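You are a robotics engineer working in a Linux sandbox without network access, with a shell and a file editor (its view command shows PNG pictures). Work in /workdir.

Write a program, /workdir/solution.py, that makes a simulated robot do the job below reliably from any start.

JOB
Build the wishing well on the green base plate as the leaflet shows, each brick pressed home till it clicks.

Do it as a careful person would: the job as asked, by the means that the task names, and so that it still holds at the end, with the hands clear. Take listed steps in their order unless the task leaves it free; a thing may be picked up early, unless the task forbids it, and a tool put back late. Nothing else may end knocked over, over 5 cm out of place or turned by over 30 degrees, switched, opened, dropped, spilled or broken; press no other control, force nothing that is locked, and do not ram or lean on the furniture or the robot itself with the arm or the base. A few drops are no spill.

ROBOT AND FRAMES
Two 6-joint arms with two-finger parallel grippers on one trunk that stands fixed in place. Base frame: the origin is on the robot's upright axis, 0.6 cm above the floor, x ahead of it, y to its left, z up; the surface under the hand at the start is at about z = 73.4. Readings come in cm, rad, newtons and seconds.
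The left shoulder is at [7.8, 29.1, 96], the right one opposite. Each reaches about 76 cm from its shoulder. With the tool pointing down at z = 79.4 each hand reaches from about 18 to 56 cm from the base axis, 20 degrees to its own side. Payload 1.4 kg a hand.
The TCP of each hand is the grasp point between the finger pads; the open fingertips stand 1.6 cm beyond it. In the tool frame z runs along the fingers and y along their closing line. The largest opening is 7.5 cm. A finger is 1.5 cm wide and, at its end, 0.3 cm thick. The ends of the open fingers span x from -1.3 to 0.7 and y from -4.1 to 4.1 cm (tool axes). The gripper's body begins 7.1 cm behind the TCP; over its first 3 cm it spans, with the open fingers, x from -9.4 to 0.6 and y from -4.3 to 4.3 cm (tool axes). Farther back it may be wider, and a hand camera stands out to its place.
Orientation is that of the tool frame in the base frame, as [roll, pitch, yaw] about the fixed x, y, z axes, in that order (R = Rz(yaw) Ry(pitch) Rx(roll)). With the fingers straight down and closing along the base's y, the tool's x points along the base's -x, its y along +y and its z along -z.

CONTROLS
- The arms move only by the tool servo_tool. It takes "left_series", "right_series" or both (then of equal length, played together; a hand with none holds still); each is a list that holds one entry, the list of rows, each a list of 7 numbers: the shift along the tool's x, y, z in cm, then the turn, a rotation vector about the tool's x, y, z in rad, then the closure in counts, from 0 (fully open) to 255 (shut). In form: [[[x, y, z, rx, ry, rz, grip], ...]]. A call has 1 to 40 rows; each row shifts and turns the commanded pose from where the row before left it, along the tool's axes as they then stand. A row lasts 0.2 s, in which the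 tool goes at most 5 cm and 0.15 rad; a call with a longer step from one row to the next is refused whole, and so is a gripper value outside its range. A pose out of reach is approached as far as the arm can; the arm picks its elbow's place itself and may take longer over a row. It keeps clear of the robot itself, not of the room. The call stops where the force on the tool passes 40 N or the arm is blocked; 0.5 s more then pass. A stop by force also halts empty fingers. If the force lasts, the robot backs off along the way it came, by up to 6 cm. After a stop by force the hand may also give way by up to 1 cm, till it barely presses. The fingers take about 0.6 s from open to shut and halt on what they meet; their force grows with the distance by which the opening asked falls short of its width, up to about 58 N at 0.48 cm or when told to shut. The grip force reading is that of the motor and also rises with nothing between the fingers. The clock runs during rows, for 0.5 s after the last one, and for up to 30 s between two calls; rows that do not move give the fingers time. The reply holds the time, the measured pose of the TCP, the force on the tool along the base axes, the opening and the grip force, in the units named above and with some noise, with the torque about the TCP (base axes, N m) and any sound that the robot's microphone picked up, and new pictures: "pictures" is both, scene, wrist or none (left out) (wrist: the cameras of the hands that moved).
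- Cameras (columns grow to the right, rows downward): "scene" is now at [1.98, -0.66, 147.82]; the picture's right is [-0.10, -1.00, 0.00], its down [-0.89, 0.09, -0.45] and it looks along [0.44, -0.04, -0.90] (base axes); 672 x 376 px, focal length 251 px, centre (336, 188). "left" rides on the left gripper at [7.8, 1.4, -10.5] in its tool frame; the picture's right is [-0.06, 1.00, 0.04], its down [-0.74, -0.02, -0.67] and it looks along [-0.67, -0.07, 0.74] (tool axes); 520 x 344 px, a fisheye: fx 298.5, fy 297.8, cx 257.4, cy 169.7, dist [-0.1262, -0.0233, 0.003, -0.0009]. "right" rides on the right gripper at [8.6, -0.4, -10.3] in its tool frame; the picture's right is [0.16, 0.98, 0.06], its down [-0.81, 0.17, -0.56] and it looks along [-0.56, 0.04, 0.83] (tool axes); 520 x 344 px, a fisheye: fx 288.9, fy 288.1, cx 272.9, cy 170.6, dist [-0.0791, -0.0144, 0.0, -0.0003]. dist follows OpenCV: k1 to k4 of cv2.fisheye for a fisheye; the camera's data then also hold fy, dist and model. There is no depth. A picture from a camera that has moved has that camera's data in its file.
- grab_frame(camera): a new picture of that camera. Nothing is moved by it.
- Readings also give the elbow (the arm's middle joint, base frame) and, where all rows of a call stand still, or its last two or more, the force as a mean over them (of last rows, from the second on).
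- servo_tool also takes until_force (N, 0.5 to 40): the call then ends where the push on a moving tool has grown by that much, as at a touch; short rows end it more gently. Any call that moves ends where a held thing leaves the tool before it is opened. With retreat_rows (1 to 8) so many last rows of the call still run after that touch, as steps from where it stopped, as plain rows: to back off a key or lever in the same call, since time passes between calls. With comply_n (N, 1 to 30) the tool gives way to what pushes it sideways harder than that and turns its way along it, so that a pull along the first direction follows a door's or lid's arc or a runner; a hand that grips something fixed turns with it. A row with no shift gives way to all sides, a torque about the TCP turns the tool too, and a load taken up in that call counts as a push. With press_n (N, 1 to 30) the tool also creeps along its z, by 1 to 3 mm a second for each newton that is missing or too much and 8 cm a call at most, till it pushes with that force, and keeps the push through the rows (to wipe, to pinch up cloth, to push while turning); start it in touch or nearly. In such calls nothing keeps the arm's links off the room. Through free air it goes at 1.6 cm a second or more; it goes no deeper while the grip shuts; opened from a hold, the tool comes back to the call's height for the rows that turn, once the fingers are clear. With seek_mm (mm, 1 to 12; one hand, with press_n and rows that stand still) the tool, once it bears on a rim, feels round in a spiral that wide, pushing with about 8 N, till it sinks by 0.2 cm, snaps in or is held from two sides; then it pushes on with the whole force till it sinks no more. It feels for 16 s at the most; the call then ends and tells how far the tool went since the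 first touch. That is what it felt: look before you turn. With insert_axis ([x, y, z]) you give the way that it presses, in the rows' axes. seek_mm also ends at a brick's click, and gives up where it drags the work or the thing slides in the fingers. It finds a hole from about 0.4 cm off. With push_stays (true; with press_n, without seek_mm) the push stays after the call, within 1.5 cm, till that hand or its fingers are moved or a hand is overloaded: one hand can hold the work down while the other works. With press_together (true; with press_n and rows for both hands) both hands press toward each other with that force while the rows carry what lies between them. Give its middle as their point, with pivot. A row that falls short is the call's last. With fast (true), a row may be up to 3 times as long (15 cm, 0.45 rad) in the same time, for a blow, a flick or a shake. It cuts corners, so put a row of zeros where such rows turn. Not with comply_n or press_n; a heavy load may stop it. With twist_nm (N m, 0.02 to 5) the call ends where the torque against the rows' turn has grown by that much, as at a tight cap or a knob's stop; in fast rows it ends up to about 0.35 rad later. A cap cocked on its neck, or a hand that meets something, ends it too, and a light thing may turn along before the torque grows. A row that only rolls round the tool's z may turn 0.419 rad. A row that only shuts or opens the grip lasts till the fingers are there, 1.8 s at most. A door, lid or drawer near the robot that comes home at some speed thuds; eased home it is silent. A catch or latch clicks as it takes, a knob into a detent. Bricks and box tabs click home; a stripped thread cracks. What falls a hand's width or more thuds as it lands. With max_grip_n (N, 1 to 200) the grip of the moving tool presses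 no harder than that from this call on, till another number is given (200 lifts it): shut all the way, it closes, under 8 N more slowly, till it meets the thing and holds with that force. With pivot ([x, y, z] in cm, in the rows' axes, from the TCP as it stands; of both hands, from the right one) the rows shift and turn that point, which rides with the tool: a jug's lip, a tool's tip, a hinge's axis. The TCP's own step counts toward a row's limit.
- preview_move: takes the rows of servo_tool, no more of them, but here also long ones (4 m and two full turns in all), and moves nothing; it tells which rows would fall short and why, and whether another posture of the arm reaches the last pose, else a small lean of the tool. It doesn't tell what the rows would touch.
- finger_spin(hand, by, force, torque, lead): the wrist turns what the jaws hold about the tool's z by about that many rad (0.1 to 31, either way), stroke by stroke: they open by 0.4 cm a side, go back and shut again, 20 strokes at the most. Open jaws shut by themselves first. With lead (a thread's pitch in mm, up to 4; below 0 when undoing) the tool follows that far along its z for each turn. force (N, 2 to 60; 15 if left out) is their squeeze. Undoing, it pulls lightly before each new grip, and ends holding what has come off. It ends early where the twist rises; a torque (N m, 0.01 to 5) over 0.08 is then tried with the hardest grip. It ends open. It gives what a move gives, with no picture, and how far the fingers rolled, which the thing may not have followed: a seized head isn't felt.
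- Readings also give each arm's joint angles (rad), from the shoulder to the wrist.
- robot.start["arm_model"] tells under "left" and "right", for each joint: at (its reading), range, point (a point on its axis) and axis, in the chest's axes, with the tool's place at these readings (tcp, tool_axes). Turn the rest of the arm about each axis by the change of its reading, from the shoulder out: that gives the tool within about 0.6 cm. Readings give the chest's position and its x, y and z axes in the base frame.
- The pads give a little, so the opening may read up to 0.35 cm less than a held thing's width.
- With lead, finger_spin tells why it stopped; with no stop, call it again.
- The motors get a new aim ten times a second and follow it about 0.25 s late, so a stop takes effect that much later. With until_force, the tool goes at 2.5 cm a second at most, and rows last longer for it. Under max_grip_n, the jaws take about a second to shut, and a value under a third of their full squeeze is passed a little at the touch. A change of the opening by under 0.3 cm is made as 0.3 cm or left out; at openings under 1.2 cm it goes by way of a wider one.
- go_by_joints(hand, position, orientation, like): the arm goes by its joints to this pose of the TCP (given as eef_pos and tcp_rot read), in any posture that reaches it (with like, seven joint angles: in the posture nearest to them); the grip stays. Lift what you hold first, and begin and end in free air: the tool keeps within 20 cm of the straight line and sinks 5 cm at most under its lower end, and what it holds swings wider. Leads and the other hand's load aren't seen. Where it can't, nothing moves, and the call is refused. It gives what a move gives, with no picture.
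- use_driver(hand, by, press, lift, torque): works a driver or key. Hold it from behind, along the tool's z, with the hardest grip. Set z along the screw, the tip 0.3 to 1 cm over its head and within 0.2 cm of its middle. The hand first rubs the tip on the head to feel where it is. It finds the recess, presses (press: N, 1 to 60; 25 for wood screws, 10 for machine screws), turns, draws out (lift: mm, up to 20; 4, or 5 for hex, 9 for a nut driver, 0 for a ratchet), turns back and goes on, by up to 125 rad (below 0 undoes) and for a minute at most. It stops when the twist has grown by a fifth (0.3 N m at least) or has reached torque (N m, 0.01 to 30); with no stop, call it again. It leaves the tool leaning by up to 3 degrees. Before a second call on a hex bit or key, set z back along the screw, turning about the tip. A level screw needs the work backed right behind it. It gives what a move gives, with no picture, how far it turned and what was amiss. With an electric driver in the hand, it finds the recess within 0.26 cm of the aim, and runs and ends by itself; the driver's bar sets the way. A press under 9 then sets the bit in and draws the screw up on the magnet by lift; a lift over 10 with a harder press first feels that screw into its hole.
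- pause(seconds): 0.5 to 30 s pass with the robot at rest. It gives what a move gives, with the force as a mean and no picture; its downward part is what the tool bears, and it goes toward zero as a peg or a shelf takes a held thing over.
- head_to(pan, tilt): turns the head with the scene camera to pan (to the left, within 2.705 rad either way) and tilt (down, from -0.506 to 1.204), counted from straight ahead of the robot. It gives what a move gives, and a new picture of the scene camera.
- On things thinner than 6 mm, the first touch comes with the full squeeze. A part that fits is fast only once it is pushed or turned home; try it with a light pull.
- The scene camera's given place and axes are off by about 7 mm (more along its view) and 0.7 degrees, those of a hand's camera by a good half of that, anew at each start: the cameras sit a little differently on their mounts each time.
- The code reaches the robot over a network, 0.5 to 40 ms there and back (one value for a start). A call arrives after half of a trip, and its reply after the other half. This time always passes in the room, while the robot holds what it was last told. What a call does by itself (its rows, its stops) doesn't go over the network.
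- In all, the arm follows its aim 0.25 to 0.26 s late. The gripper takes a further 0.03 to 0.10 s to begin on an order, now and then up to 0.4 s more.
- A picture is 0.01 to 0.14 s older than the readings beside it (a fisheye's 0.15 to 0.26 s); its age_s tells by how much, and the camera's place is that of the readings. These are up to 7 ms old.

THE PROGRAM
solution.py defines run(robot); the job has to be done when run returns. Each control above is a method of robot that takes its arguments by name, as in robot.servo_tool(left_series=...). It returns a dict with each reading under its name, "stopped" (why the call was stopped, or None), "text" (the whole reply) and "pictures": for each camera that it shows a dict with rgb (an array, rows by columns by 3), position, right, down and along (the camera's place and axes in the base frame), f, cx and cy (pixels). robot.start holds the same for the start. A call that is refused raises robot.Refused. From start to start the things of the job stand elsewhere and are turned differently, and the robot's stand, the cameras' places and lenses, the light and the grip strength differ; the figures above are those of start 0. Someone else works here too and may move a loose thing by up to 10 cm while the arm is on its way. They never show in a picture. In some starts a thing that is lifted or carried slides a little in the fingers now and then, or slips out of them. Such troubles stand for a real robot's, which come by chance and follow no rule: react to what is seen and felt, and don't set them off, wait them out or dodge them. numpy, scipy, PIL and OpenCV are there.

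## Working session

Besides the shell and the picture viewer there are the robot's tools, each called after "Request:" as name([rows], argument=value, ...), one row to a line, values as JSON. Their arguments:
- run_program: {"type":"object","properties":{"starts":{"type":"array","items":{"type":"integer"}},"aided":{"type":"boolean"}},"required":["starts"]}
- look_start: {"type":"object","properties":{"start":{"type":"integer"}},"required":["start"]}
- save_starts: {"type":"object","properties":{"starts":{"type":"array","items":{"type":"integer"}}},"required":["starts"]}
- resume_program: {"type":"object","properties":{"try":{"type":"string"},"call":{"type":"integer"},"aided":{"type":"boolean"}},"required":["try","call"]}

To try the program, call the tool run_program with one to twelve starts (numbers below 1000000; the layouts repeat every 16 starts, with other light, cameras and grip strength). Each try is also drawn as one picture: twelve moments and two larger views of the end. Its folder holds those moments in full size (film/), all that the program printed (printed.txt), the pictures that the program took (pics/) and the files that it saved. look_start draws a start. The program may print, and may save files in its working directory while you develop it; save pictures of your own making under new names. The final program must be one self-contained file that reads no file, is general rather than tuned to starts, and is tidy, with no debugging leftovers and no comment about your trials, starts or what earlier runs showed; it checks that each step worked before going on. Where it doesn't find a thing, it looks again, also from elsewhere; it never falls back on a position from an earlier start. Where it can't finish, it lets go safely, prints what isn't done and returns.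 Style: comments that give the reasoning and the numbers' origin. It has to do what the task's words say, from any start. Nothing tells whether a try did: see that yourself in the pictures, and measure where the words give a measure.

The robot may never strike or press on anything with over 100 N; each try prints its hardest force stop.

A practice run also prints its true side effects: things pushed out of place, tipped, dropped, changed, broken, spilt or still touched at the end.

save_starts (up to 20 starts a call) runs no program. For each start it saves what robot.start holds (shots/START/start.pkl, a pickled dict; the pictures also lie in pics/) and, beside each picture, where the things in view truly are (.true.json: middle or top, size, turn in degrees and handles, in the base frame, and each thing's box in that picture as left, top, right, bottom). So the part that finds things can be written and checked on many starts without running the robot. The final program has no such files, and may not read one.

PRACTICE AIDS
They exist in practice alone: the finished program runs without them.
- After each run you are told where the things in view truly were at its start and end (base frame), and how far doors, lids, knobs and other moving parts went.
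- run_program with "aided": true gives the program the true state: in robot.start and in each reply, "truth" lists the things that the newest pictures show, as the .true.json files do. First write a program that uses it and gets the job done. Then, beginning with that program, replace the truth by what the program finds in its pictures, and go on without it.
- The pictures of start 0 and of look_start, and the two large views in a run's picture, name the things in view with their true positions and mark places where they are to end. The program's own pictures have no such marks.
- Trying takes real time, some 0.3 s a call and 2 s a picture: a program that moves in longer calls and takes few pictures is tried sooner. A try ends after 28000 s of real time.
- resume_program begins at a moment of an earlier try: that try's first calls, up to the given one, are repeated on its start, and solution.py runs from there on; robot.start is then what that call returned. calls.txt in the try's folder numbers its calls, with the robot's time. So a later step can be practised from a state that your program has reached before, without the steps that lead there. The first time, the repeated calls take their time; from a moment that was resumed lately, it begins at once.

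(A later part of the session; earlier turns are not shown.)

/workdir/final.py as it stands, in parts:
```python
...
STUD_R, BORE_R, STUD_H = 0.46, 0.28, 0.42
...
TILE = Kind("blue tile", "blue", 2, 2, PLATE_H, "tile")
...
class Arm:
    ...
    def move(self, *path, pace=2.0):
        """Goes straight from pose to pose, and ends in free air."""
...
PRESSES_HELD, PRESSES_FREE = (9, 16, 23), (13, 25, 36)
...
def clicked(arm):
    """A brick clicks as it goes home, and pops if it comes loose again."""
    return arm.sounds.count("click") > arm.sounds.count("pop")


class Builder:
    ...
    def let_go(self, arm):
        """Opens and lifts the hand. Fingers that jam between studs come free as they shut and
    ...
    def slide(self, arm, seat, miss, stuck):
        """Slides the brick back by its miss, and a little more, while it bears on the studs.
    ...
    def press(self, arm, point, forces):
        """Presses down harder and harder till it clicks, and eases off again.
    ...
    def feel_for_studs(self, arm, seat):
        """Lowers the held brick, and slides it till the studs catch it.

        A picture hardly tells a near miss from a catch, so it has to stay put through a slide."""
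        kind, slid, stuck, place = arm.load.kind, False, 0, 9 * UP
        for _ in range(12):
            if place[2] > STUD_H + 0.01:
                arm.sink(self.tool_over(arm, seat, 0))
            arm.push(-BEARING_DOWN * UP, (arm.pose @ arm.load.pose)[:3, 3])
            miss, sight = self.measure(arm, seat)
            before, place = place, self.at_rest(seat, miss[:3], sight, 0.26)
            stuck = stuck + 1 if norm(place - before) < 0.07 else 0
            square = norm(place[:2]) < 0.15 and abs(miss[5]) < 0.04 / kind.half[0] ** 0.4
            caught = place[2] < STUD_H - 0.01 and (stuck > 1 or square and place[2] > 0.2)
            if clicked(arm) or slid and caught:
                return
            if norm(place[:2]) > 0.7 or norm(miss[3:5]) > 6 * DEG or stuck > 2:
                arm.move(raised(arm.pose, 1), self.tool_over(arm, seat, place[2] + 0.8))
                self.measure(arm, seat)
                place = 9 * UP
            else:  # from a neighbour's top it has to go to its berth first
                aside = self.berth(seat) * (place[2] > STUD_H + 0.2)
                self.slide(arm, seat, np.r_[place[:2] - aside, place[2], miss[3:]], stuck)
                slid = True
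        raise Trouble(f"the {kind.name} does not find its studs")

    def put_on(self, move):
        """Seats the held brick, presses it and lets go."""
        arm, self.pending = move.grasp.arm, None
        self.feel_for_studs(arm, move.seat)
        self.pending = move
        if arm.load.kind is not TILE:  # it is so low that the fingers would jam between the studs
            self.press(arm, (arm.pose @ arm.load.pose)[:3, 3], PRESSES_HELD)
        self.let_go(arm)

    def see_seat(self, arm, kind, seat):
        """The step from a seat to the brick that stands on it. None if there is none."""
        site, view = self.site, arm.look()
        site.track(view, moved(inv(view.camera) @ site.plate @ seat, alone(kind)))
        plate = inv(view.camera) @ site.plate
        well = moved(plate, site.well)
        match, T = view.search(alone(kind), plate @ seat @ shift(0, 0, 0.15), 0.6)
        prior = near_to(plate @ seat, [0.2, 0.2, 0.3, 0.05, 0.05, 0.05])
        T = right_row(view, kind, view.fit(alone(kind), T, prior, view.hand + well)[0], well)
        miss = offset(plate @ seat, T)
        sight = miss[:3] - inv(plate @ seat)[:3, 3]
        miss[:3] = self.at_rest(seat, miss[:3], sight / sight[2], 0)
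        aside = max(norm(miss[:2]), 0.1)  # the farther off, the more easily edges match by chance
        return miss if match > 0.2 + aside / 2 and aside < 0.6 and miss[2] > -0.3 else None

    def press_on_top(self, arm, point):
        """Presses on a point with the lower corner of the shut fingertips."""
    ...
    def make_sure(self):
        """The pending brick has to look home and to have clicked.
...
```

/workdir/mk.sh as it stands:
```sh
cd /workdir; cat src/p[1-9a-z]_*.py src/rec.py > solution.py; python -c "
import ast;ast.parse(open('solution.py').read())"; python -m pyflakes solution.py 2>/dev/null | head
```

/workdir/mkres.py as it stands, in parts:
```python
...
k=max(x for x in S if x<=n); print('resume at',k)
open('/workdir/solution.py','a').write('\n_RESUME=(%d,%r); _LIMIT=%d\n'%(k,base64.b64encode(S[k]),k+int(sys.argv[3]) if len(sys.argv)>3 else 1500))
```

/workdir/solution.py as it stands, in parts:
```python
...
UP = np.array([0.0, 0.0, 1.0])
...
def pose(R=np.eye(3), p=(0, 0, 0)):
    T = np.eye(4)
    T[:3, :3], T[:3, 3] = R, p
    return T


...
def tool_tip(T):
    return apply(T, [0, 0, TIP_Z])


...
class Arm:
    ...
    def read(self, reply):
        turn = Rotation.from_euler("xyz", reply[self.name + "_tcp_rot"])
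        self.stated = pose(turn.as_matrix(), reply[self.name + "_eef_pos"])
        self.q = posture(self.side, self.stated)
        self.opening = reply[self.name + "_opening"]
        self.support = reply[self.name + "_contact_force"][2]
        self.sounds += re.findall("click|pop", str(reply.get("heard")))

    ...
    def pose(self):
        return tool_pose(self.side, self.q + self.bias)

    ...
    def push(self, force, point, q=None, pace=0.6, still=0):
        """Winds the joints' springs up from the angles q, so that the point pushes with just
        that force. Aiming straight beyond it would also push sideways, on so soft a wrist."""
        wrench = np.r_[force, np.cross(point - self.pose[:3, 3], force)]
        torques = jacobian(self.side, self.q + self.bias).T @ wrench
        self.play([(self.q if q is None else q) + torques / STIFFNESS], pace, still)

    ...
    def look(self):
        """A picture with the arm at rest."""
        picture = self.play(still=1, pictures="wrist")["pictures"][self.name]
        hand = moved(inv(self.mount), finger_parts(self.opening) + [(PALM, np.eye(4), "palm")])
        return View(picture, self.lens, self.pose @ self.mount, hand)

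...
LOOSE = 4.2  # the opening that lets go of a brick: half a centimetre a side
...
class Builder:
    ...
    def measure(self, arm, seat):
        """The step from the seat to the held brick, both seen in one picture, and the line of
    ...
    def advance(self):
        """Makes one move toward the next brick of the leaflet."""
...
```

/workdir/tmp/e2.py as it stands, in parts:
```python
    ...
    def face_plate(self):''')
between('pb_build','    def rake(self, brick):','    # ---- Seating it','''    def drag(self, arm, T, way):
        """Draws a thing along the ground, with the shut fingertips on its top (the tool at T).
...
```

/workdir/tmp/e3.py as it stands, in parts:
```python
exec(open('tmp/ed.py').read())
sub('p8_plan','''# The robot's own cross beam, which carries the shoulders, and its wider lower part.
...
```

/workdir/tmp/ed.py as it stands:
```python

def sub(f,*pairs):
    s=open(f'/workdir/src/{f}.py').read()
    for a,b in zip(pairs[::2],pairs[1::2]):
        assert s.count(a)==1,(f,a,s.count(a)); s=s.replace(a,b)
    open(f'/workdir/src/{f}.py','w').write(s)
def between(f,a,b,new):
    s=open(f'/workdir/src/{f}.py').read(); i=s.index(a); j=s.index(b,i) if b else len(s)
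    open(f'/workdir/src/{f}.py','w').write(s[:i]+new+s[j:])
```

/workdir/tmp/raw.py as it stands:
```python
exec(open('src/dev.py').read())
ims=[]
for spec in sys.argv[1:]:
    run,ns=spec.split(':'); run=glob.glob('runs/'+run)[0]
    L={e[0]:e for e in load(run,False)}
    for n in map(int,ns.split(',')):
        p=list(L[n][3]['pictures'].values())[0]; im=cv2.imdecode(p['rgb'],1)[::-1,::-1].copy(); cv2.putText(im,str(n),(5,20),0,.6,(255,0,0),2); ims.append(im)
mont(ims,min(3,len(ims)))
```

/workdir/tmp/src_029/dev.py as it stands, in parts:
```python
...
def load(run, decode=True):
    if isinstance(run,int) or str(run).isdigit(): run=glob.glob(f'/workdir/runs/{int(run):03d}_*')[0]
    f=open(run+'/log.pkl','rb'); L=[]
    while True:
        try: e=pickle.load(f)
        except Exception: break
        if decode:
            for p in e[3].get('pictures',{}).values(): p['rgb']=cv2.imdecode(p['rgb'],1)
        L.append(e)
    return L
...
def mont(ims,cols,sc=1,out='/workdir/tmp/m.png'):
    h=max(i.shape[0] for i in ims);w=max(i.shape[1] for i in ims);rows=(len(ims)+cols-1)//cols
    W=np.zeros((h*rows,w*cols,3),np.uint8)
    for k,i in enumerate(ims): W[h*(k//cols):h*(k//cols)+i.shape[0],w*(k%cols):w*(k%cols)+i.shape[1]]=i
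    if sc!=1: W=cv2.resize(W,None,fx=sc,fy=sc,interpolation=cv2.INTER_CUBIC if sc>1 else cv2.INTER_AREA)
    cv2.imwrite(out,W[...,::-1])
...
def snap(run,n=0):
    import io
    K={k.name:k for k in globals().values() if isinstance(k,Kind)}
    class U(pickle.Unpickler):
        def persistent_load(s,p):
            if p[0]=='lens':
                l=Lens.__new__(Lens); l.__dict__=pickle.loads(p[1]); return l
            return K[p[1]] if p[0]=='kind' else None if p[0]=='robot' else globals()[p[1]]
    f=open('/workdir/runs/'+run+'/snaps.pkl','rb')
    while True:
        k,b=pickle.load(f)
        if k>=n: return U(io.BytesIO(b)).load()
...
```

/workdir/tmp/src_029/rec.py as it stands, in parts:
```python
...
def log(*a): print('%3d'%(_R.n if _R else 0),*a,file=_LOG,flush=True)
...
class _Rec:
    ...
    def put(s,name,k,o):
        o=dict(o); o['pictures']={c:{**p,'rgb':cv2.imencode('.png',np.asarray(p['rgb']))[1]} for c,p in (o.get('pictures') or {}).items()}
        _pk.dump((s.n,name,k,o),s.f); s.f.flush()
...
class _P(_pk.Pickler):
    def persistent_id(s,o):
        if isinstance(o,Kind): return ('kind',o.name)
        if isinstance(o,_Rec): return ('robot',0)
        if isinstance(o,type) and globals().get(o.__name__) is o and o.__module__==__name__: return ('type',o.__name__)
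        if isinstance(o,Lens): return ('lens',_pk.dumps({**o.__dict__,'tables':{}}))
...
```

```bash
cd /workdir; export OMP_NUM_THREADS=1 OPENBLAS_NUM_THREADS=1; cp -r src tmp/src_030; cat > mkexp.py <<'E'
# python mkexp.py RUN N EXPFILE [srcdir]: state after call N (by replay), then exp(B) runs
import sys,pickle,base64,os,glob,io
run,N,expf=sys.argv[1],int(sys.argv[2]),sys.argv[3]; srcdir=sys.argv[4] if len(sys.argv)>4 else 'tmp/src_030'
cache='tmp/state_%s_%d.bin'%(run,N)
if not os.path.exists(cache):
    import numpy as np, cv2
    f=open('runs/'+run+'/log.pkl','rb'); L={}
    while True:
        try: e=pickle.load(f); L[e[0]]=e
        except EOFError: break
    f=open('runs/'+run+'/snaps.pkl','rb'); S={}
    while True:
        try: k,b=pickle.load(f); S[k]=b
        except EOFError: break
    k=max(x for x in S if x<N)
    code=''.join(open(p).read() for p in sorted(glob.glob(srcdir+'/p[1-9a-z]_*.py')))+open(srcdir+'/rec.py').read()
    os.makedirs('tmp/rp',exist_ok=True); os.chdir('tmp/rp')
    G={'__name__':'sol'}; exec(code,G)
    class Stop(BaseException): pass
    class Fake:
        start=L[0][3]; n=k
        class Refused(Exception): pass
        def __getattr__(s,name):
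            def call(**kw):
                Fake.n+=1
                if Fake.n>N: raise Stop
                _,nm,k0,o=L[Fake.n]; assert nm==name
                for key in kw:
                    if 'series' in key:
                        a,b=np.array(kw[key]),np.array(k0[key]); assert a.shape==b.shape and np.abs(a-b).max()<0.02,(Fake.n,a,b)
                o=dict(o); o['pictures']={c:{**p,'rgb':cv2.imdecode(p['rgb'],1)} for c,p in o['pictures'].items()}
                return o
            return call
    Fake.start={**L[0][3],'pictures':{}}
    G['_R']=R=G['_Rec'](Fake()); R.n=k
    B=G['_U'](io.BytesIO(S[k])).load(); G['_S']=B.site
    po=G['Builder'].put_on
    def put_on(self,move): self.mv=move; return po(self,move)
    G['Builder'].put_on=put_on
    try: B.advance()
    except Stop: pass
    b=io.BytesIO(); G['_P'](b).dump(B); os.chdir('../..'); open(cache,'wb').write(b.getvalue())
os.system('sh mk.sh')
open('solution.py','a').write('\n_RESUME=(%d,%r); _LIMIT=%d\n'%(N,base64.b64encode(open(cache,'rb').read()),N+300)+open(expf).read()+'\nBuilder.build=exp\n')
E
cat > tmp/x1.py <<'E'
def exp(B):
    m=B.mv; arm=m.grasp.arm; point=(arm.pose@arm.load.pose)[:3,3]; P0=arm.pose
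    B.measure(arm,m.seat)
    for f in (9,16,23,30,36,11,1):
        arm.push(-f*UP,point,pace=0.9,still=1)
        log('F',f,((arm.pose-P0)[:3,3]*10).round(1),arm.support,arm.sounds)
        B.measure(arm,m.seat)
    arm.push(0.5*UP,tool_tip(arm.pose)); B.measure(arm,m.seat)
    arm.gap=LOOSE
    for i in range(3): arm.look()
E
python mkexp.py 030_start147 462 tmp/x1.py; cat tmp/rp/exp.txt | tail -5
```

```text
458    miss [-0.5 -0.0  2.9|-0.1 -0.1  0.2] hand [-0.4  0.0  0.4|-0.2 -0.1 -0.2] m0.49
458     rests [-0.5 -0.2  2.7]
460    slide 0 0.8 [ 1.6  0.9 -0. ]
462    miss [-0.6  0.1  3.0|-0.1 -0.1 -0.0] hand [ 0.1 -0.0 -0.1| 0.0 -0.0  0.0] m0.48
462     rests [-0.5 -0.2  2.7]
```

Request:
resume_program(try="030_start147", call=462, aided=true)

```text
start 147: the program ran to its end; ended at 750 s after 20 calls; force stops 0; side effects: the hand isn't clear of well; picture: runs/031_start147/film.png
truly, at the start (base frame, cm): green base plate middle [33.0, -20.2, 75.4], turned -1.0 degrees; blue two-by-two building tile middle [41.4, -30.9, 75.2], turned 47.0 degrees; grey two-by-six brick middle [28.2, -46.9, 76.0], turned 70.0 degrees; grey two-by-six brick middle [43.1, 11.4, 76.0], turned -106.0 degrees; grey two-by-two brick middle [36.8, 9.8, 76.0], turned 115.0 degrees; grey two-by-two brick middle [44.3, -16.1, 76.0], turned -99.0 degrees; white round brick middle [52.1, 19.9, 75.5], turned -37.0 degrees; white round brick middle [41.0, -39.3, 76.0], turned 156.0 degrees; pink round brick middle [47.2, -33.5, 76.0], turned -35.0 degrees; pink round brick middle [51.5, 5.9, 76.0], turned 46.0 degrees; brown two-by-six building plate middle [28.1, -33.6, 75.4], turned -91.0 degrees; purple two-by-two brick middle [37.9, 0.4, 76.0], turned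 -9.0 degrees; purple two-by-two sloped brick middle [34.3, -46.7, 76.0], turned 2.0 degrees; purple two-by-two sloped brick middle [31.5, -5.6, 76.0], turned -133.0 degrees; purple two-by-two sloped brick middle [24.3, 16.7, 75.5], turned -158.0 degrees; purple two-by-two sloped brick middle [41.6, 22.0, 75.5], turned -92.0 degrees
truly, at the end (base frame, cm): green base plate middle [32.3, -20.4, 75.4], turned -1.0 degrees; blue two-by-two building tile middle [32.3, -20.5, 75.8], turned 89.0 degrees; grey two-by-six brick middle [29.1, -20.4, 76.7], turned -91.0 degrees; grey two-by-six brick middle [35.5, -20.5, 76.7], turned -91.0 degrees; grey two-by-two brick middle [32.3, -17.2, 76.7], turned 89.0 degrees; grey two-by-two brick middle [32.2, -23.7, 76.6], turned -91.0 degrees; white round brick middle [32.3, -17.2, 78.6], turned -1.0 degrees; white round brick middle [32.3, -23.7, 78.6], turned 179.0 degrees; pink round brick middle [29.4, -22.2, 79.0], turned -14.0 degrees; pink round brick middle [51.5, 5.9, 76.0], turned 46.0 degrees; brown two-by-six building plate middle [28.1, -33.6, 75.4], turned -91.0 degrees; purple two-by-two brick middle [37.9, 0.4, 76.0], turned -9.0 degrees; purple two-by-two sloped brick middle [34.3, -46.7, 76.0], turned 2.0 degrees; purple two-by-two sloped brick middle [31.5, -5.6, 76.0], turned -133.0 degrees; purple two-by-two sloped brick middle [24.3, 16.7, 75.5], turned -158.0 degrees; purple two-by-two sloped brick middle [41.6, 22.0, 75.5], turned -92.0 degrees
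```

```bash
cd /workdir; export OMP_NUM_THREADS=1 OPENBLAS_NUM_THREADS=1; cat runs/031_start147/exp.txt; cat > tmp/tr.py <<'E'
exec(open('src/dev.py').read())
for n,nm,k,o in load(glob.glob('runs/'+sys.argv[1])[0],False):
    if o['pictures']:
        print(n,o['time_s'],[{k:v for k,v in t.items() if k not in('box','name')} for t in o.get('truth',[]) if sys.argv[2] in t['name']][:int(sys.argv[3]) if len(sys.argv)>3 else 1])
E
python tmp/tr.py 031_start147 pink; python tmp/raw.py 031_start147:463,473,477,479,480,481
```

```text
463    miss [-0.5  0.1  2.9|-0.1 -0.1  0.1] hand [-0.1 -0.0  0.1|-0.1  0.0 -0.1] m0.50
464 F 9 [-0.2 -0.1 -0.4] 7.3 []
465    miss [-0.5  0.1  2.9|-0.1 -0.2  0.1] hand [ 0.0  0.0  0.0|-0.1  0.0  0.0] m0.50
466 F 16 [-0.5 -0.5 -0.7] 13.3 []
467    miss [-0.6  0.1  2.9|-0.1 -0.1 -0.1] hand [-0.0  0.0  0.0| 0.1 -0.0 -0.0] m0.51
468 F 23 [-1.4 -1.2 -1.5] 19.3 []
469    miss [-0.4  0.1  2.7|-0.1 -0.2  0.3] hand [-0.1  0.0  0.1|-0.1 -0.0 -0.2] m0.49
470 F 30 [-4.4 -2.3 -4.1] 24.6 []
471    miss [-0.5  0.1  2.7| 0.0 -0.2  0.2] hand [ 0.0 -0.0 -0.0|-0.1  0.0  0.1] m0.50
472 F 36 [-5.9 -2.8 -6. ] 31.2 []
473    miss [-0.6  0.1  2.7| 0.2 -0.5  0.3] hand [ 0.0 -0.0 -0.1|-0.4  0.1 -0.2] m0.49
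474 F 11 [-0.9 -0.8 -0.8] 12.7 []
475    miss [-0.6  0.1  2.7| 0.1 -0.4  0.3] hand [ 0.0 -0.0 -0.0| 0.1 -0.0 -0.0] m0.48
476 F 1 [-1.1 -0.8 -0.1] 1.0 []
477    miss [-1.3  1.2  2.8| 0.3 -0.0  0.2] hand [ 0.0 -0.1 -0.1| 0.2  0.1  0.1] m0.48
479    miss [-1.2  1.1  2.9| 0.3  0.0  0.2] hand [-0.0 -0.0  0.0| 0.0 -0.1 -0.0] m0.46
482 END sim 750 s cpu 6 s real 80 s
0 727.0 [{'centre': [32.2, -17.4, 80.9], 'size': [3.2, 3.2, 2.3], 'yaw': 0.0, 'tilt': 1, 'foot_top_z': [79.7, 82.1]}]
463 727.8 [{'centre': [32.2, -17.4, 80.9], 'size': [3.2, 3.2, 2.3], 'yaw': 0.0, 'tilt': 1, 'foot_top_z': [79.7, 82.1]}]
465 730.5 [{'centre': [32.2, -17.4, 80.9], 'size': [3.2, 3.2, 2.3], 'yaw': 0.0, 'tilt': 1, 'foot_top_z': [79.7, 82.1]}]
467 732.8 [{'centre': [32.2, -17.4, 80.9], 'size': [3.2, 3.2, 2.3], 'yaw': 0.0, 'tilt': 1, 'foot_top_z': [79.7, 82.1]}]
469 735.0 [{'centre': [32.2, -17.4, 80.9], 'size': [3.2, 3.2, 2.3], 'yaw': 0.0, 'tilt': 1, 'foot_top_z': [79.7, 82.1]}]
471 737.4 [{'centre': [32.1, -17.4, 80.9], 'size': [3.2, 3.2, 2.3], 'yaw': 0.0, 'tilt': 1, 'foot_top_z': [79.7, 82.1]}]
473 739.7 [{'centre': [32.2, -17.4, 80.9], 'size': [3.2, 3.2, 2.3], 'yaw': 0.0, 'tilt': 1, 'foot_top_z': [79.7, 82.1]}]
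475 742.7 [{'centre': [32.1, -17.4, 80.9], 'size': [3.2, 3.2, 2.3], 'yaw': 0.0, 'tilt': 1, 'foot_top_z': [79.7, 82.1]}]
477 745.5 [{'centre': [32.0, -17.4, 80.9], 'size': [3.2, 3.2, 2.3], 'yaw': 0.0, 'tilt': 1, 'foot_top_z': [79.7, 82.1]}]
479 747.4 [{'centre': [32.0, -17.4, 80.9], 'size': [3.2, 3.2, 2.3], 'yaw': 0.0, 'tilt': 1, 'foot_top_z': [79.7, 82.1]}]
480 748.9 [{'centre': [29.4, -22.2, 79.0], 'size': [3.2, 3.2, 2.3], 'yaw': -14.0, 'tilt': 180, 'foot_top_z': [77.8, 80.2]}]
481 749.6 [{'centre': [29.4, -22.2, 79.0], 'size': [3.2, 3.2, 2.3], 'yaw': -14.0, 'tilt': 180, 'foot_top_z': [77.8, 80.2]}]
482 750.3 [{'centre': [29.4, -22.2, 79.0], 'size': [3.2, 3.2, 2.3], 'yaw': -14.0, 'tilt': 180, 'foot_top_z': [77.8, 80.2]}]
```

View /workdir/tmp/m.png

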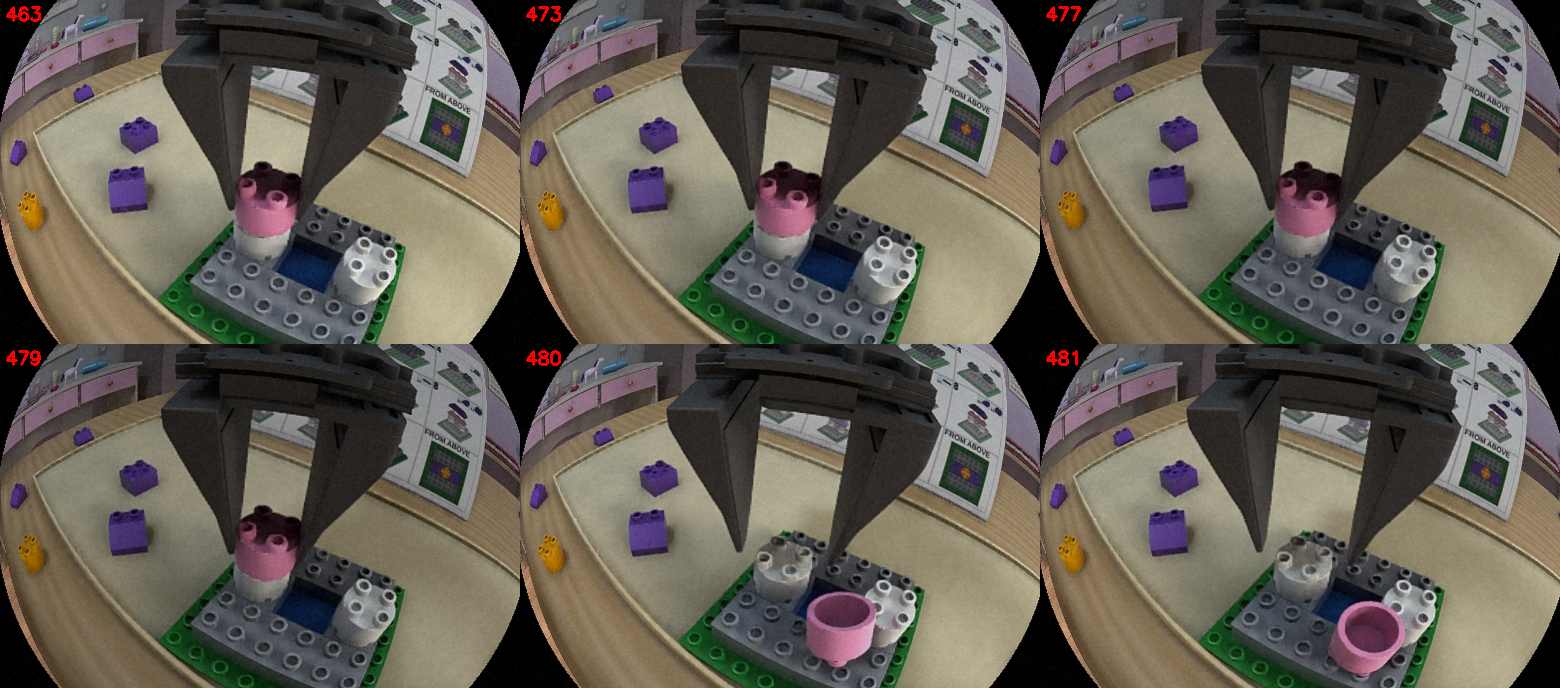

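```bash
cd /workdir; export OMP_NUM_THREADS=1 OPENBLAS_NUM_THREADS=1; python tmp/tr.py 031_start147 white; python tmp/tr.py 031_start147 green | head -3;  python tmp/tr.py 031_start147 "grey two-by-two" 2| head -3; cat > tmp/z.py <<'E'
exec(open('src/dev.py').read())
run=glob.glob('runs/'+sys.argv[1])[0]; L={e[0]:e for e in load(run,False)}; x0,y0,x1,y1=map(int,sys.argv[3].split(',')); ims=[]
for n in map(int,sys.argv[2].split(',')):
    p=list(L[n][3]['pictures'].values())[0]; im=cv2.imdecode(p['rgb'],1)[::-1,::-1][y0:y1,x0:x1]; im=cv2.resize(im,None,fx=4,fy=4,interpolation=cv2.INTER_CUBIC); cv2.putText(im,str(n),(5,20),0,.6,(255,0,0),2); ims.append(im)
mont(ims,min(4,len(ims)))
E
python tmp/z.py 031_start147 463,473,479,481 215,150,320,290
```

```text
0 727.0 [{'centre': [32.3, -17.2, 78.6], 'size': [3.2, 3.2, 2.3], 'yaw': -1.0, 'tilt': 1, 'foot_top_z': [77.4, 79.8]}]
463 727.8 [{'centre': [32.3, -17.2, 78.6], 'size': [3.2, 3.2, 2.3], 'yaw': -1.0, 'tilt': 1, 'foot_top_z': [77.4, 79.8]}]
465 730.5 [{'centre': [32.3, -17.2, 78.6], 'size': [3.2, 3.2, 2.3], 'yaw': -1.0, 'tilt': 1, 'foot_top_z': [77.4, 79.8]}]
467 732.8 [{'centre': [32.3, -17.2, 78.6], 'size': [3.2, 3.2, 2.3], 'yaw': -1.0, 'tilt': 1, 'foot_top_z': [77.4, 79.8]}]
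469 735.0 [{'centre': [32.3, -17.2, 78.6], 'size': [3.2, 3.2, 2.3], 'yaw': -1.0, 'tilt': 0, 'foot_top_z': [77.4, 79.8]}]
471 737.4 [{'centre': [32.3, -17.2, 78.6], 'size': [3.2, 3.2, 2.3], 'yaw': -1.0, 'tilt': 0, 'foot_top_z': [77.4, 79.8]}]
473 739.7 [{'centre': [32.3, -17.2, 78.6], 'size': [3.2, 3.2, 2.3], 'yaw': -1.0, 'tilt': 0, 'foot_top_z': [77.4, 79.7]}]
475 742.7 [{'centre': [32.3, -17.2, 78.6], 'size': [3.2, 3.2, 2.3], 'yaw': -1.0, 'tilt': 0, 'foot_top_z': [77.4, 79.7]}]
477 745.5 [{'centre': [32.3, -17.2, 78.6], 'size': [3.2, 3.2, 2.3], 'yaw': -1.0, 'tilt': 0, 'foot_top_z': [77.4, 79.7]}]
479 747.4 [{'centre': [32.3, -17.2, 78.6], 'size': [3.2, 3.2, 2.3], 'yaw': -1.0, 'tilt': 0, 'foot_top_z': [77.4, 79.7]}]
480 748.9 [{'centre': [32.3, -17.2, 78.6], 'size': [3.2, 3.2, 2.3], 'yaw': -1.0, 'tilt': 0, 'foot_top_z': [77.4, 79.7]}]
481 749.6 [{'centre': [32.3, -17.2, 78.6], 'size': [3.2, 3.2, 2.3], 'yaw': -1.0, 'tilt': 0, 'foot_top_z': [77.4, 79.7]}]
482 750.3 [{'centre': [32.3, -17.2, 78.6], 'size': [3.2, 3.2, 2.3], 'yaw': -1.0, 'tilt': 0, 'foot_top_z': [77.4, 79.7]}]
0 727.0 [{'centre': [32.3, -20.5, 75.4], 'size': [12.8, 12.8, 1.1], 'yaw': -1.0, 'tilt': 0, 'foot_top_z': [74.8, 75.9]}]
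463 727.8 [{'centre': [32.3, -20.5, 75.4], 'size': [12.8, 12.8, 1.1], 'yaw': -1.0, 'tilt': 0, 'foot_top_z': [74.8, 75.9]}]
465 730.5 [{'centre': [32.3, -20.5, 75.4], 'size': [12.8, 12.8, 1.1], 'yaw': -1.0, 'tilt': 0, 'foot_top_z': [74.8, 75.9]}]
0 727.0 [{'centre': [32.3, -17.3, 76.7], 'size': [3.2, 3.2, 2.3], 'yaw': 89.0, 'tilt': 0, 'foot_top_z': [75.5, 77.8]}, {'centre': [32.2, -23.7, 76.6], 'size': [3.2, 3.2, 2.3], 'yaw': -91.0, 'tilt': 0, 'foot_top_z': [75.5, 77.8]}]
463 727.8 [{'centre': [32.3, -17.3, 76.7], 'size': [3.2, 3.2, 2.3], 'yaw': 89.0, 'tilt': 0, 'foot_top_z': [75.5, 77.8]}, {'centre': [32.2, -23.7, 76.6], 'size': [3.2, 3.2, 2.3], 'yaw': -91.0, 'tilt': 0, 'foot_top_z': [75.5, 77.8]}]
465 730.5 [{'centre': [32.3, -17.3, 76.7], 'size': [3.2, 3.2, 2.3], 'yaw': 89.0, 'tilt': 0, 'foot_top_z': [75.5, 77.8]}, {'centre': [32.2, -23.7, 76.6], 'size': [3.2, 3.2, 2.3], 'yaw': -91.0, 'tilt': 0, 'foot_top_z': [75.5, 77.8]}]
```

View /workdir/tmp/m.png

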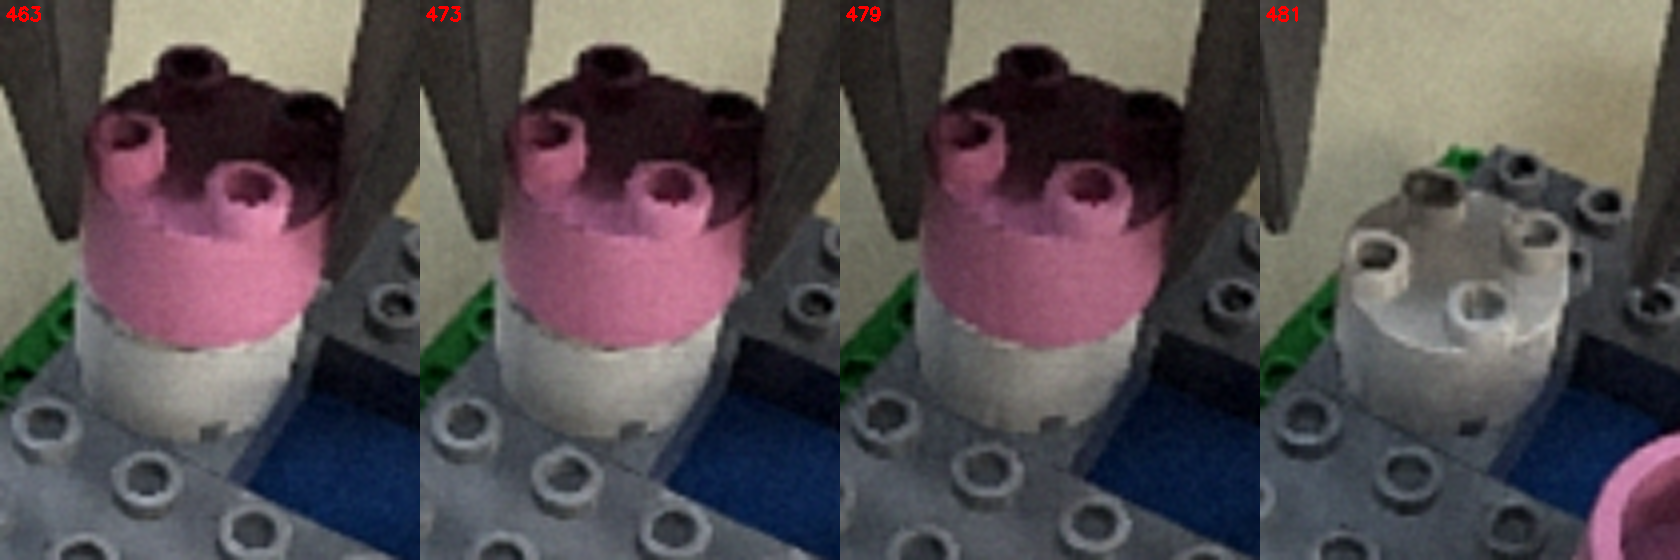

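```bash
cd /workdir; export OMP_NUM_THREADS=1 OPENBLAS_NUM_THREADS=1; python - <<'E'
exec(open('tmp/ed.py').read())
between('pb_build','    def put_on(self, move):','    def see_seat(','''    def put_on(self, move):
        """Seats the held brick, presses it and lets go.

        A short brick that does not give way stands on top of the studs after all, and might fall
        off if it were let go. With its height known, the picture tells how far it has to slide."""
        arm, seat, kind = move.grasp.arm, move.seat, move.brick.kind
        for _ in range(4):
            self.pending = None
            height = self.feel_for_studs(arm, seat)
            self.pending = move
            if kind is TILE:  # it is so low that the fingers would jam between the studs
                break
            self.press(arm, (arm.pose @ arm.load.pose)[:3, 3], PRESSES_HELD)
            if clicked(arm) or kind.long:
                break
            miss, sight = self.measure(arm, seat)
            log("   sunk %.1f" % (10 * (height - miss[2])))
            if miss[2] < max(height - 0.1, 0.18):
                break
            log("   ON TOP")
            miss[:3] += sight * (STUD_H - miss[2])
            self.slide(arm, seat, miss, 0)
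        self.let_go(arm)

''')
sub('pb_build','''        """Lowers the held brick, and slides it till the studs catch it.
''','''        """Lowers the held brick, and slides it till the studs catch it. Returns its height.
''','''            if clicked(arm) or slid and caught:
                return
''','''            if clicked(arm) or slid and caught:
                return miss[2]
''')
E
cat > tmp/x2.py <<'E'
def exp(B):
    B.put_on(B.mv); B.make_sure(); log('pending',B.pending)
E
python mkexp.py 030_start147 462 tmp/x2.py
```

```text
(no output)
```

Request:
resume_program(try="030_start147", call=462, aided=true)

```text
start 147: the program ran to its end; ended at 759 s after 34 calls; force stops 0; side effects: the hand isn't clear of well; picture: runs/032_start147/film.png
truly, at the start (base frame, cm): green base plate middle [33.0, -20.2, 75.4], turned -1.0 degrees; blue two-by-two building tile middle [41.4, -30.9, 75.2], turned 47.0 degrees; grey two-by-six brick middle [28.2, -46.9, 76.0], turned 70.0 degrees; grey two-by-six brick middle [43.1, 11.4, 76.0], turned -106.0 degrees; grey two-by-two brick middle [36.8, 9.8, 76.0], turned 115.0 degrees; grey two-by-two brick middle [44.3, -16.1, 76.0], turned -99.0 degrees; white round brick middle [52.1, 19.9, 75.5], turned -37.0 degrees; white round brick middle [41.0, -39.3, 76.0], turned 156.0 degrees; pink round brick middle [47.2, -33.5, 76.0], turned -35.0 degrees; pink round brick middle [51.5, 5.9, 76.0], turned 46.0 degrees; brown two-by-six building plate middle [28.1, -33.6, 75.4], turned -91.0 degrees; purple two-by-two brick middle [37.9, 0.4, 76.0], turned -9.0 degrees; purple two-by-two sloped brick middle [34.3, -46.7, 76.0], turned 2.0 degrees; purple two-by-two sloped brick middle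 [31.5, -5.6, 76.0], turned -133.0 degrees; purple two-by-two sloped brick middle [24.3, 16.7, 75.5], turned -158.0 degrees; purple two-by-two sloped brick middle [41.6, 22.0, 75.5], turned -92.0 degrees
truly, at the end (base frame, cm): green base plate middle [32.6, -20.5, 75.4], turned -1.0 degrees; blue two-by-two building tile middle [32.6, -20.5, 75.8], turned 89.0 degrees; grey two-by-six brick middle [29.4, -20.4, 76.7], turned -91.0 degrees; grey two-by-six brick middle [35.8, -20.5, 76.7], turned -91.0 degrees; grey two-by-two brick middle [32.6, -17.3, 76.7], turned 89.0 degrees; grey two-by-two brick middle [32.5, -23.7, 76.6], turned -91.0 degrees; white round brick middle [32.6, -17.3, 78.6], turned 0.0 degrees; white round brick middle [32.5, -23.7, 78.6], turned 180.0 degrees; pink round brick middle [32.5, -17.3, 80.5], turned 0.0 degrees; pink round brick middle [51.5, 5.9, 76.0], turned 46.0 degrees; brown two-by-six building plate middle [28.1, -33.6, 75.4], turned -91.0 degrees; purple two-by-two brick middle [37.9, 0.4, 76.0], turned -9.0 degrees; purple two-by-two sloped brick middle [34.3, -46.7, 76.0], turned 2.0 degrees; purple two-by-two sloped brick middle [31.5, -5.6, 76.0], turned -133.0 degrees; purple two-by-two sloped brick middle [24.3, 16.7, 75.5], turned -158.0 degrees; purple two-by-two sloped brick middle [41.6, 22.0, 75.5], turned -92.0 degrees
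```

```bash
cd /workdir; export OMP_NUM_THREADS=1 OPENBLAS_NUM_THREADS=1; cat runs/032_start147/exp.txt; python tmp/tr.py 032_start147 pink | cut -c1-200;  python tmp/tr.py 032_start147 white | cut -c1-60
```

```text
465    miss [-0.6  0.3  3.0|-0.0  0.1  0.1] hand [-0.0 -0.0  0.0|-0.1  0.0 -0.1] m0.48
465     rests [-0.5  0.1  2.7]
468    slide 0 1.2 [ 2.6  0.4 -0.1]
470    miss [ 1.1  0.9  2.9|-0.1 -0.3  0.4] hand [ 0.2  0.0 -0.2|-0.2  0.1 -0.2] m0.47
470     rests [0.6 2.1 4.2]
472       !  heard: pop, pop
474    slide 0 1.7 [-1.5 -4.9 -0.2]
476    miss [ 0.6 -0.4  2.7|-0.7  0.2 -0.1] hand [-0.1 -0.0  0.1| 0.1  0.0  0.1] m0.48
476     rests [0.3 0.2 3.3]
478       !  heard: click, click
479    press 23 ['click', 'click'] [-1.6  0.1 -4.8]
482    miss [ 0.3 -0.0 -0.3|-0.7  0.3  0.1] hand [ 0.5 -0.0 -0.5|-0.0  0.2 -0.2] m0.42
482    sunk 3.0
486    check [ 0.1  0.2  0.0|-1.9  0.5 -0.2] rawz -0.4 m0.56 ['pop', 'pop', 'click', 'click']
491       !  heard: click
492    press 13 [] [-0.9  0.8 -0.8]
496    check [ 0.2  0.2  0.0|-1.6 -0.1  0.2] rawz -0.8 m0.58 ['pop', 'pop', 'click', 'click', 'click']
496 pending None
496 END sim 759 s cpu 5 s real 103 s
0 727.0 [{'centre': [32.2, -17.4, 80.9], 'size': [3.2, 3.2, 2.3], 'yaw': 0.0, 'tilt': 1, 'foot_top_z': [79.7, 82.1]}]
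465 729.2 [{'centre': [32.1, -17.4, 80.9], 'size': [3.2, 3.2, 2.3], 'yaw': 0.0, 'tilt': 1, 'foot_top_z': [79.7, 82.1]}]
470 734.0 [{'centre': [32.1, -17.2, 80.9], 'size': [3.2, 3.2, 2.3], 'yaw': 0.0, 'tilt': 1, 'foot_top_z': [79.7, 82.1]}]
476 739.7 [{'centre': [32.5, -17.3, 80.9], 'size': [3.2, 3.2, 2.3], 'yaw': -1.0, 'tilt': 2, 'foot_top_z': [79.6, 82.1]}]
482 746.2 [{'centre': [32.5, -17.3, 80.5], 'size': [3.2, 3.2, 2.3], 'yaw': 0.0, 'tilt': 2, 'foot_top_z': [79.3, 81.8]}]
486 750.5 [{'centre': [32.5, -17.3, 80.5], 'size': [3.2, 3.2, 2.3], 'yaw': 0.0, 'tilt': 2, 'foot_top_z': [79.3, 81.8]}]
496 759.3 [{'centre': [32.5, -17.3, 80.5], 'size': [3.2, 3.2, 2.3], 'yaw': 0.0, 'tilt': 1, 'foot_top_z': [79.3, 81.7]}]
0 727.0 [{'centre': [32.3, -17.2, 78.6], 'size': [3.2, 3.2, 
465 729.2 [{'centre': [32.3, -17.2, 78.6], 'size': [3.2, 3.2
470 734.0 [{'centre': [32.3, -17.2, 78.6], 'size': [3.2, 3.2
476 739.7 [{'centre': [32.6, -17.3, 78.6], 'size': [3.2, 3.2
482 746.2 [{'centre': [32.6, -17.3, 78.6], 'size': [3.2, 3.2
486 750.5 [{'centre': [32.6, -17.3, 78.6], 'size': [3.2, 3.2
496 759.3 [{'centre': [32.6, -17.3, 78.6], 'size': [3.2, 3.2
```

```bash
cd /workdir; export OMP_NUM_THREADS=1 OPENBLAS_NUM_THREADS=1; cat > tmp/x2.py <<'E'
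def exp(B):
    f=Builder.feel_for_studs
    def first(self,arm,seat):
        Builder.feel_for_studs=f; return self.measure(arm,seat)[0][2]
    Builder.feel_for_studs=first
    B.put_on(B.mv); B.make_sure(); log('pending',B.pending)
E
python mkexp.py 030_start147 462 tmp/x2.py
```

```text
(no output)
```

Request:
resume_program(try="030_start147", call=462, aided=true)

```text
start 147: the program ran to its end; ended at 767 s after 40 calls; force stops 0; side effects: none; picture: runs/033_start147/film.png
truly, at the start (base frame, cm): green base plate middle [33.0, -20.2, 75.4], turned -1.0 degrees; blue two-by-two building tile middle [41.4, -30.9, 75.2], turned 47.0 degrees; grey two-by-six brick middle [28.2, -46.9, 76.0], turned 70.0 degrees; grey two-by-six brick middle [43.1, 11.4, 76.0], turned -106.0 degrees; grey two-by-two brick middle [36.8, 9.8, 76.0], turned 115.0 degrees; grey two-by-two brick middle [44.3, -16.1, 76.0], turned -99.0 degrees; white round brick middle [52.1, 19.9, 75.5], turned -37.0 degrees; white round brick middle [41.0, -39.3, 76.0], turned 156.0 degrees; pink round brick middle [47.2, -33.5, 76.0], turned -35.0 degrees; pink round brick middle [51.5, 5.9, 76.0], turned 46.0 degrees; brown two-by-six building plate middle [28.1, -33.6, 75.4], turned -91.0 degrees; purple two-by-two brick middle [37.9, 0.4, 76.0], turned -9.0 degrees; purple two-by-two sloped brick middle [34.3, -46.7, 76.0], turned 2.0 degrees; purple two-by-two sloped brick middle [31.5, -5.6, 76.0], turned -133.0 degrees; purple two-by-two sloped brick middle [24.3, 16.7, 75.5], turned -158.0 degrees; purple two-by-two sloped brick middle [41.6, 22.0, 75.5], turned -92.0 degrees
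truly, at the end (base frame, cm): green base plate middle [32.2, -20.5, 75.4], turned -1.0 degrees; blue two-by-two building tile middle [32.2, -20.5, 75.8], turned 89.0 degrees; grey two-by-six brick middle [29.0, -20.4, 76.7], turned -91.0 degrees; grey two-by-six brick middle [35.4, -20.6, 76.7], turned -91.0 degrees; grey two-by-two brick middle [32.3, -17.3, 76.7], turned 89.0 degrees; grey two-by-two brick middle [32.1, -23.7, 76.6], turned -91.0 degrees; white round brick middle [32.3, -17.3, 78.6], turned -1.0 degrees; white round brick middle [32.2, -23.7, 78.6], turned 179.0 degrees; pink round brick middle [32.3, -17.3, 80.5], turned -1.0 degrees; pink round brick middle [51.5, 5.9, 76.0], turned 46.0 degrees; brown two-by-six building plate middle [28.1, -33.6, 75.4], turned -91.0 degrees; purple two-by-two brick middle [37.9, 0.4, 76.0], turned -9.0 degrees; purple two-by-two sloped brick middle [34.3, -46.7, 76.0], turned 2.0 degrees; purple two-by-two sloped brick middle [31.5, -5.6, 76.0], turned -133.0 degrees; purple two-by-two sloped brick middle [24.3, 16.7, 75.5], turned -158.0 degrees; purple two-by-two sloped brick middle [41.6, 22.0, 75.5], turned -92.0 degrees
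```

```bash
cd /workdir; export OMP_NUM_THREADS=1 OPENBLAS_NUM_THREADS=1; cat runs/033_start147/exp.txt; python tmp/tr.py 033_start147 pink | cut -c1-60
```

```text
463    miss [-0.5  0.1  2.9|-0.1 -0.1  0.1] hand [-0.1  0.0  0.1|-0.1  0.0 -0.1] m0.49
466    press 23 [] [-1.6 -0.5 -1.2]
469    miss [-0.6  0.2  3.0|-0.1 -0.0  0.0] hand [-0.0 -0.1 -0.0|-0.1  0.0 -0.1] m0.47
469    sunk -0.1
469    ON TOP
472    slide 0 1.2 [ 3.2 -2.8 -0.1]
475    miss [ 2.1 -1.5  3.3|-0.5 -0.2  0.2] hand [ 0.4  0.0 -0.4| 0.2  0.2  0.2] m0.46
475     rests [ 1.8 -0.7  4.2]
479    slide 0 1.7 [-3.4  1.6 -0.6]
481    miss [ 0.4 -0.9  2.7|-0.1  0.4  0.5] hand [-0.1  0.0  0.1| 0.0  0.1 -0.1] m0.47
481     rests [ 0.1 -0.   3.6]
484    press 23 [] [-2.7 -0.3 -4.7]
487    miss [ 0.1 -0.5 -0.4|-0.6  0.5  0.2] hand [ 0.4 -0.0 -0.4| 0.3  0.1 -0.1] m0.41
487    sunk 3.0
491    check [ 0.0  0.1  0.0|-0.9  0.4 -0.0] rawz -0.6 m0.56 []
498       !  heard: click
498    press 25 ['click'] [-1.6  0.6 -2.1]
502    check [ 0.1 -0.0  0.0|-0.7  0.3  0.5] rawz -0.7 m0.62 ['click']
502 pending None
502 END sim 767 s cpu 5 s real 117 s
0 727.0 [{'centre': [32.2, -17.4, 80.9], 'size': [3.2, 3.2, 
463 727.8 [{'centre': [32.2, -17.4, 80.9], 'size': [3.2, 3.2
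469 734.5 [{'centre': [32.1, -17.4, 80.9], 'size': [3.2, 3.2
475 739.9 [{'centre': [32.4, -17.1, 80.9], 'size': [3.2, 3.2
481 745.3 [{'centre': [32.2, -17.3, 80.9], 'size': [3.2, 3.2
487 751.9 [{'centre': [32.2, -17.3, 80.5], 'size': [3.2, 3.2
491 756.1 [{'centre': [32.2, -17.3, 80.5], 'size': [3.2, 3.2
502 766.6 [{'centre': [32.3, -17.3, 80.5], 'size': [3.2, 3.2
```

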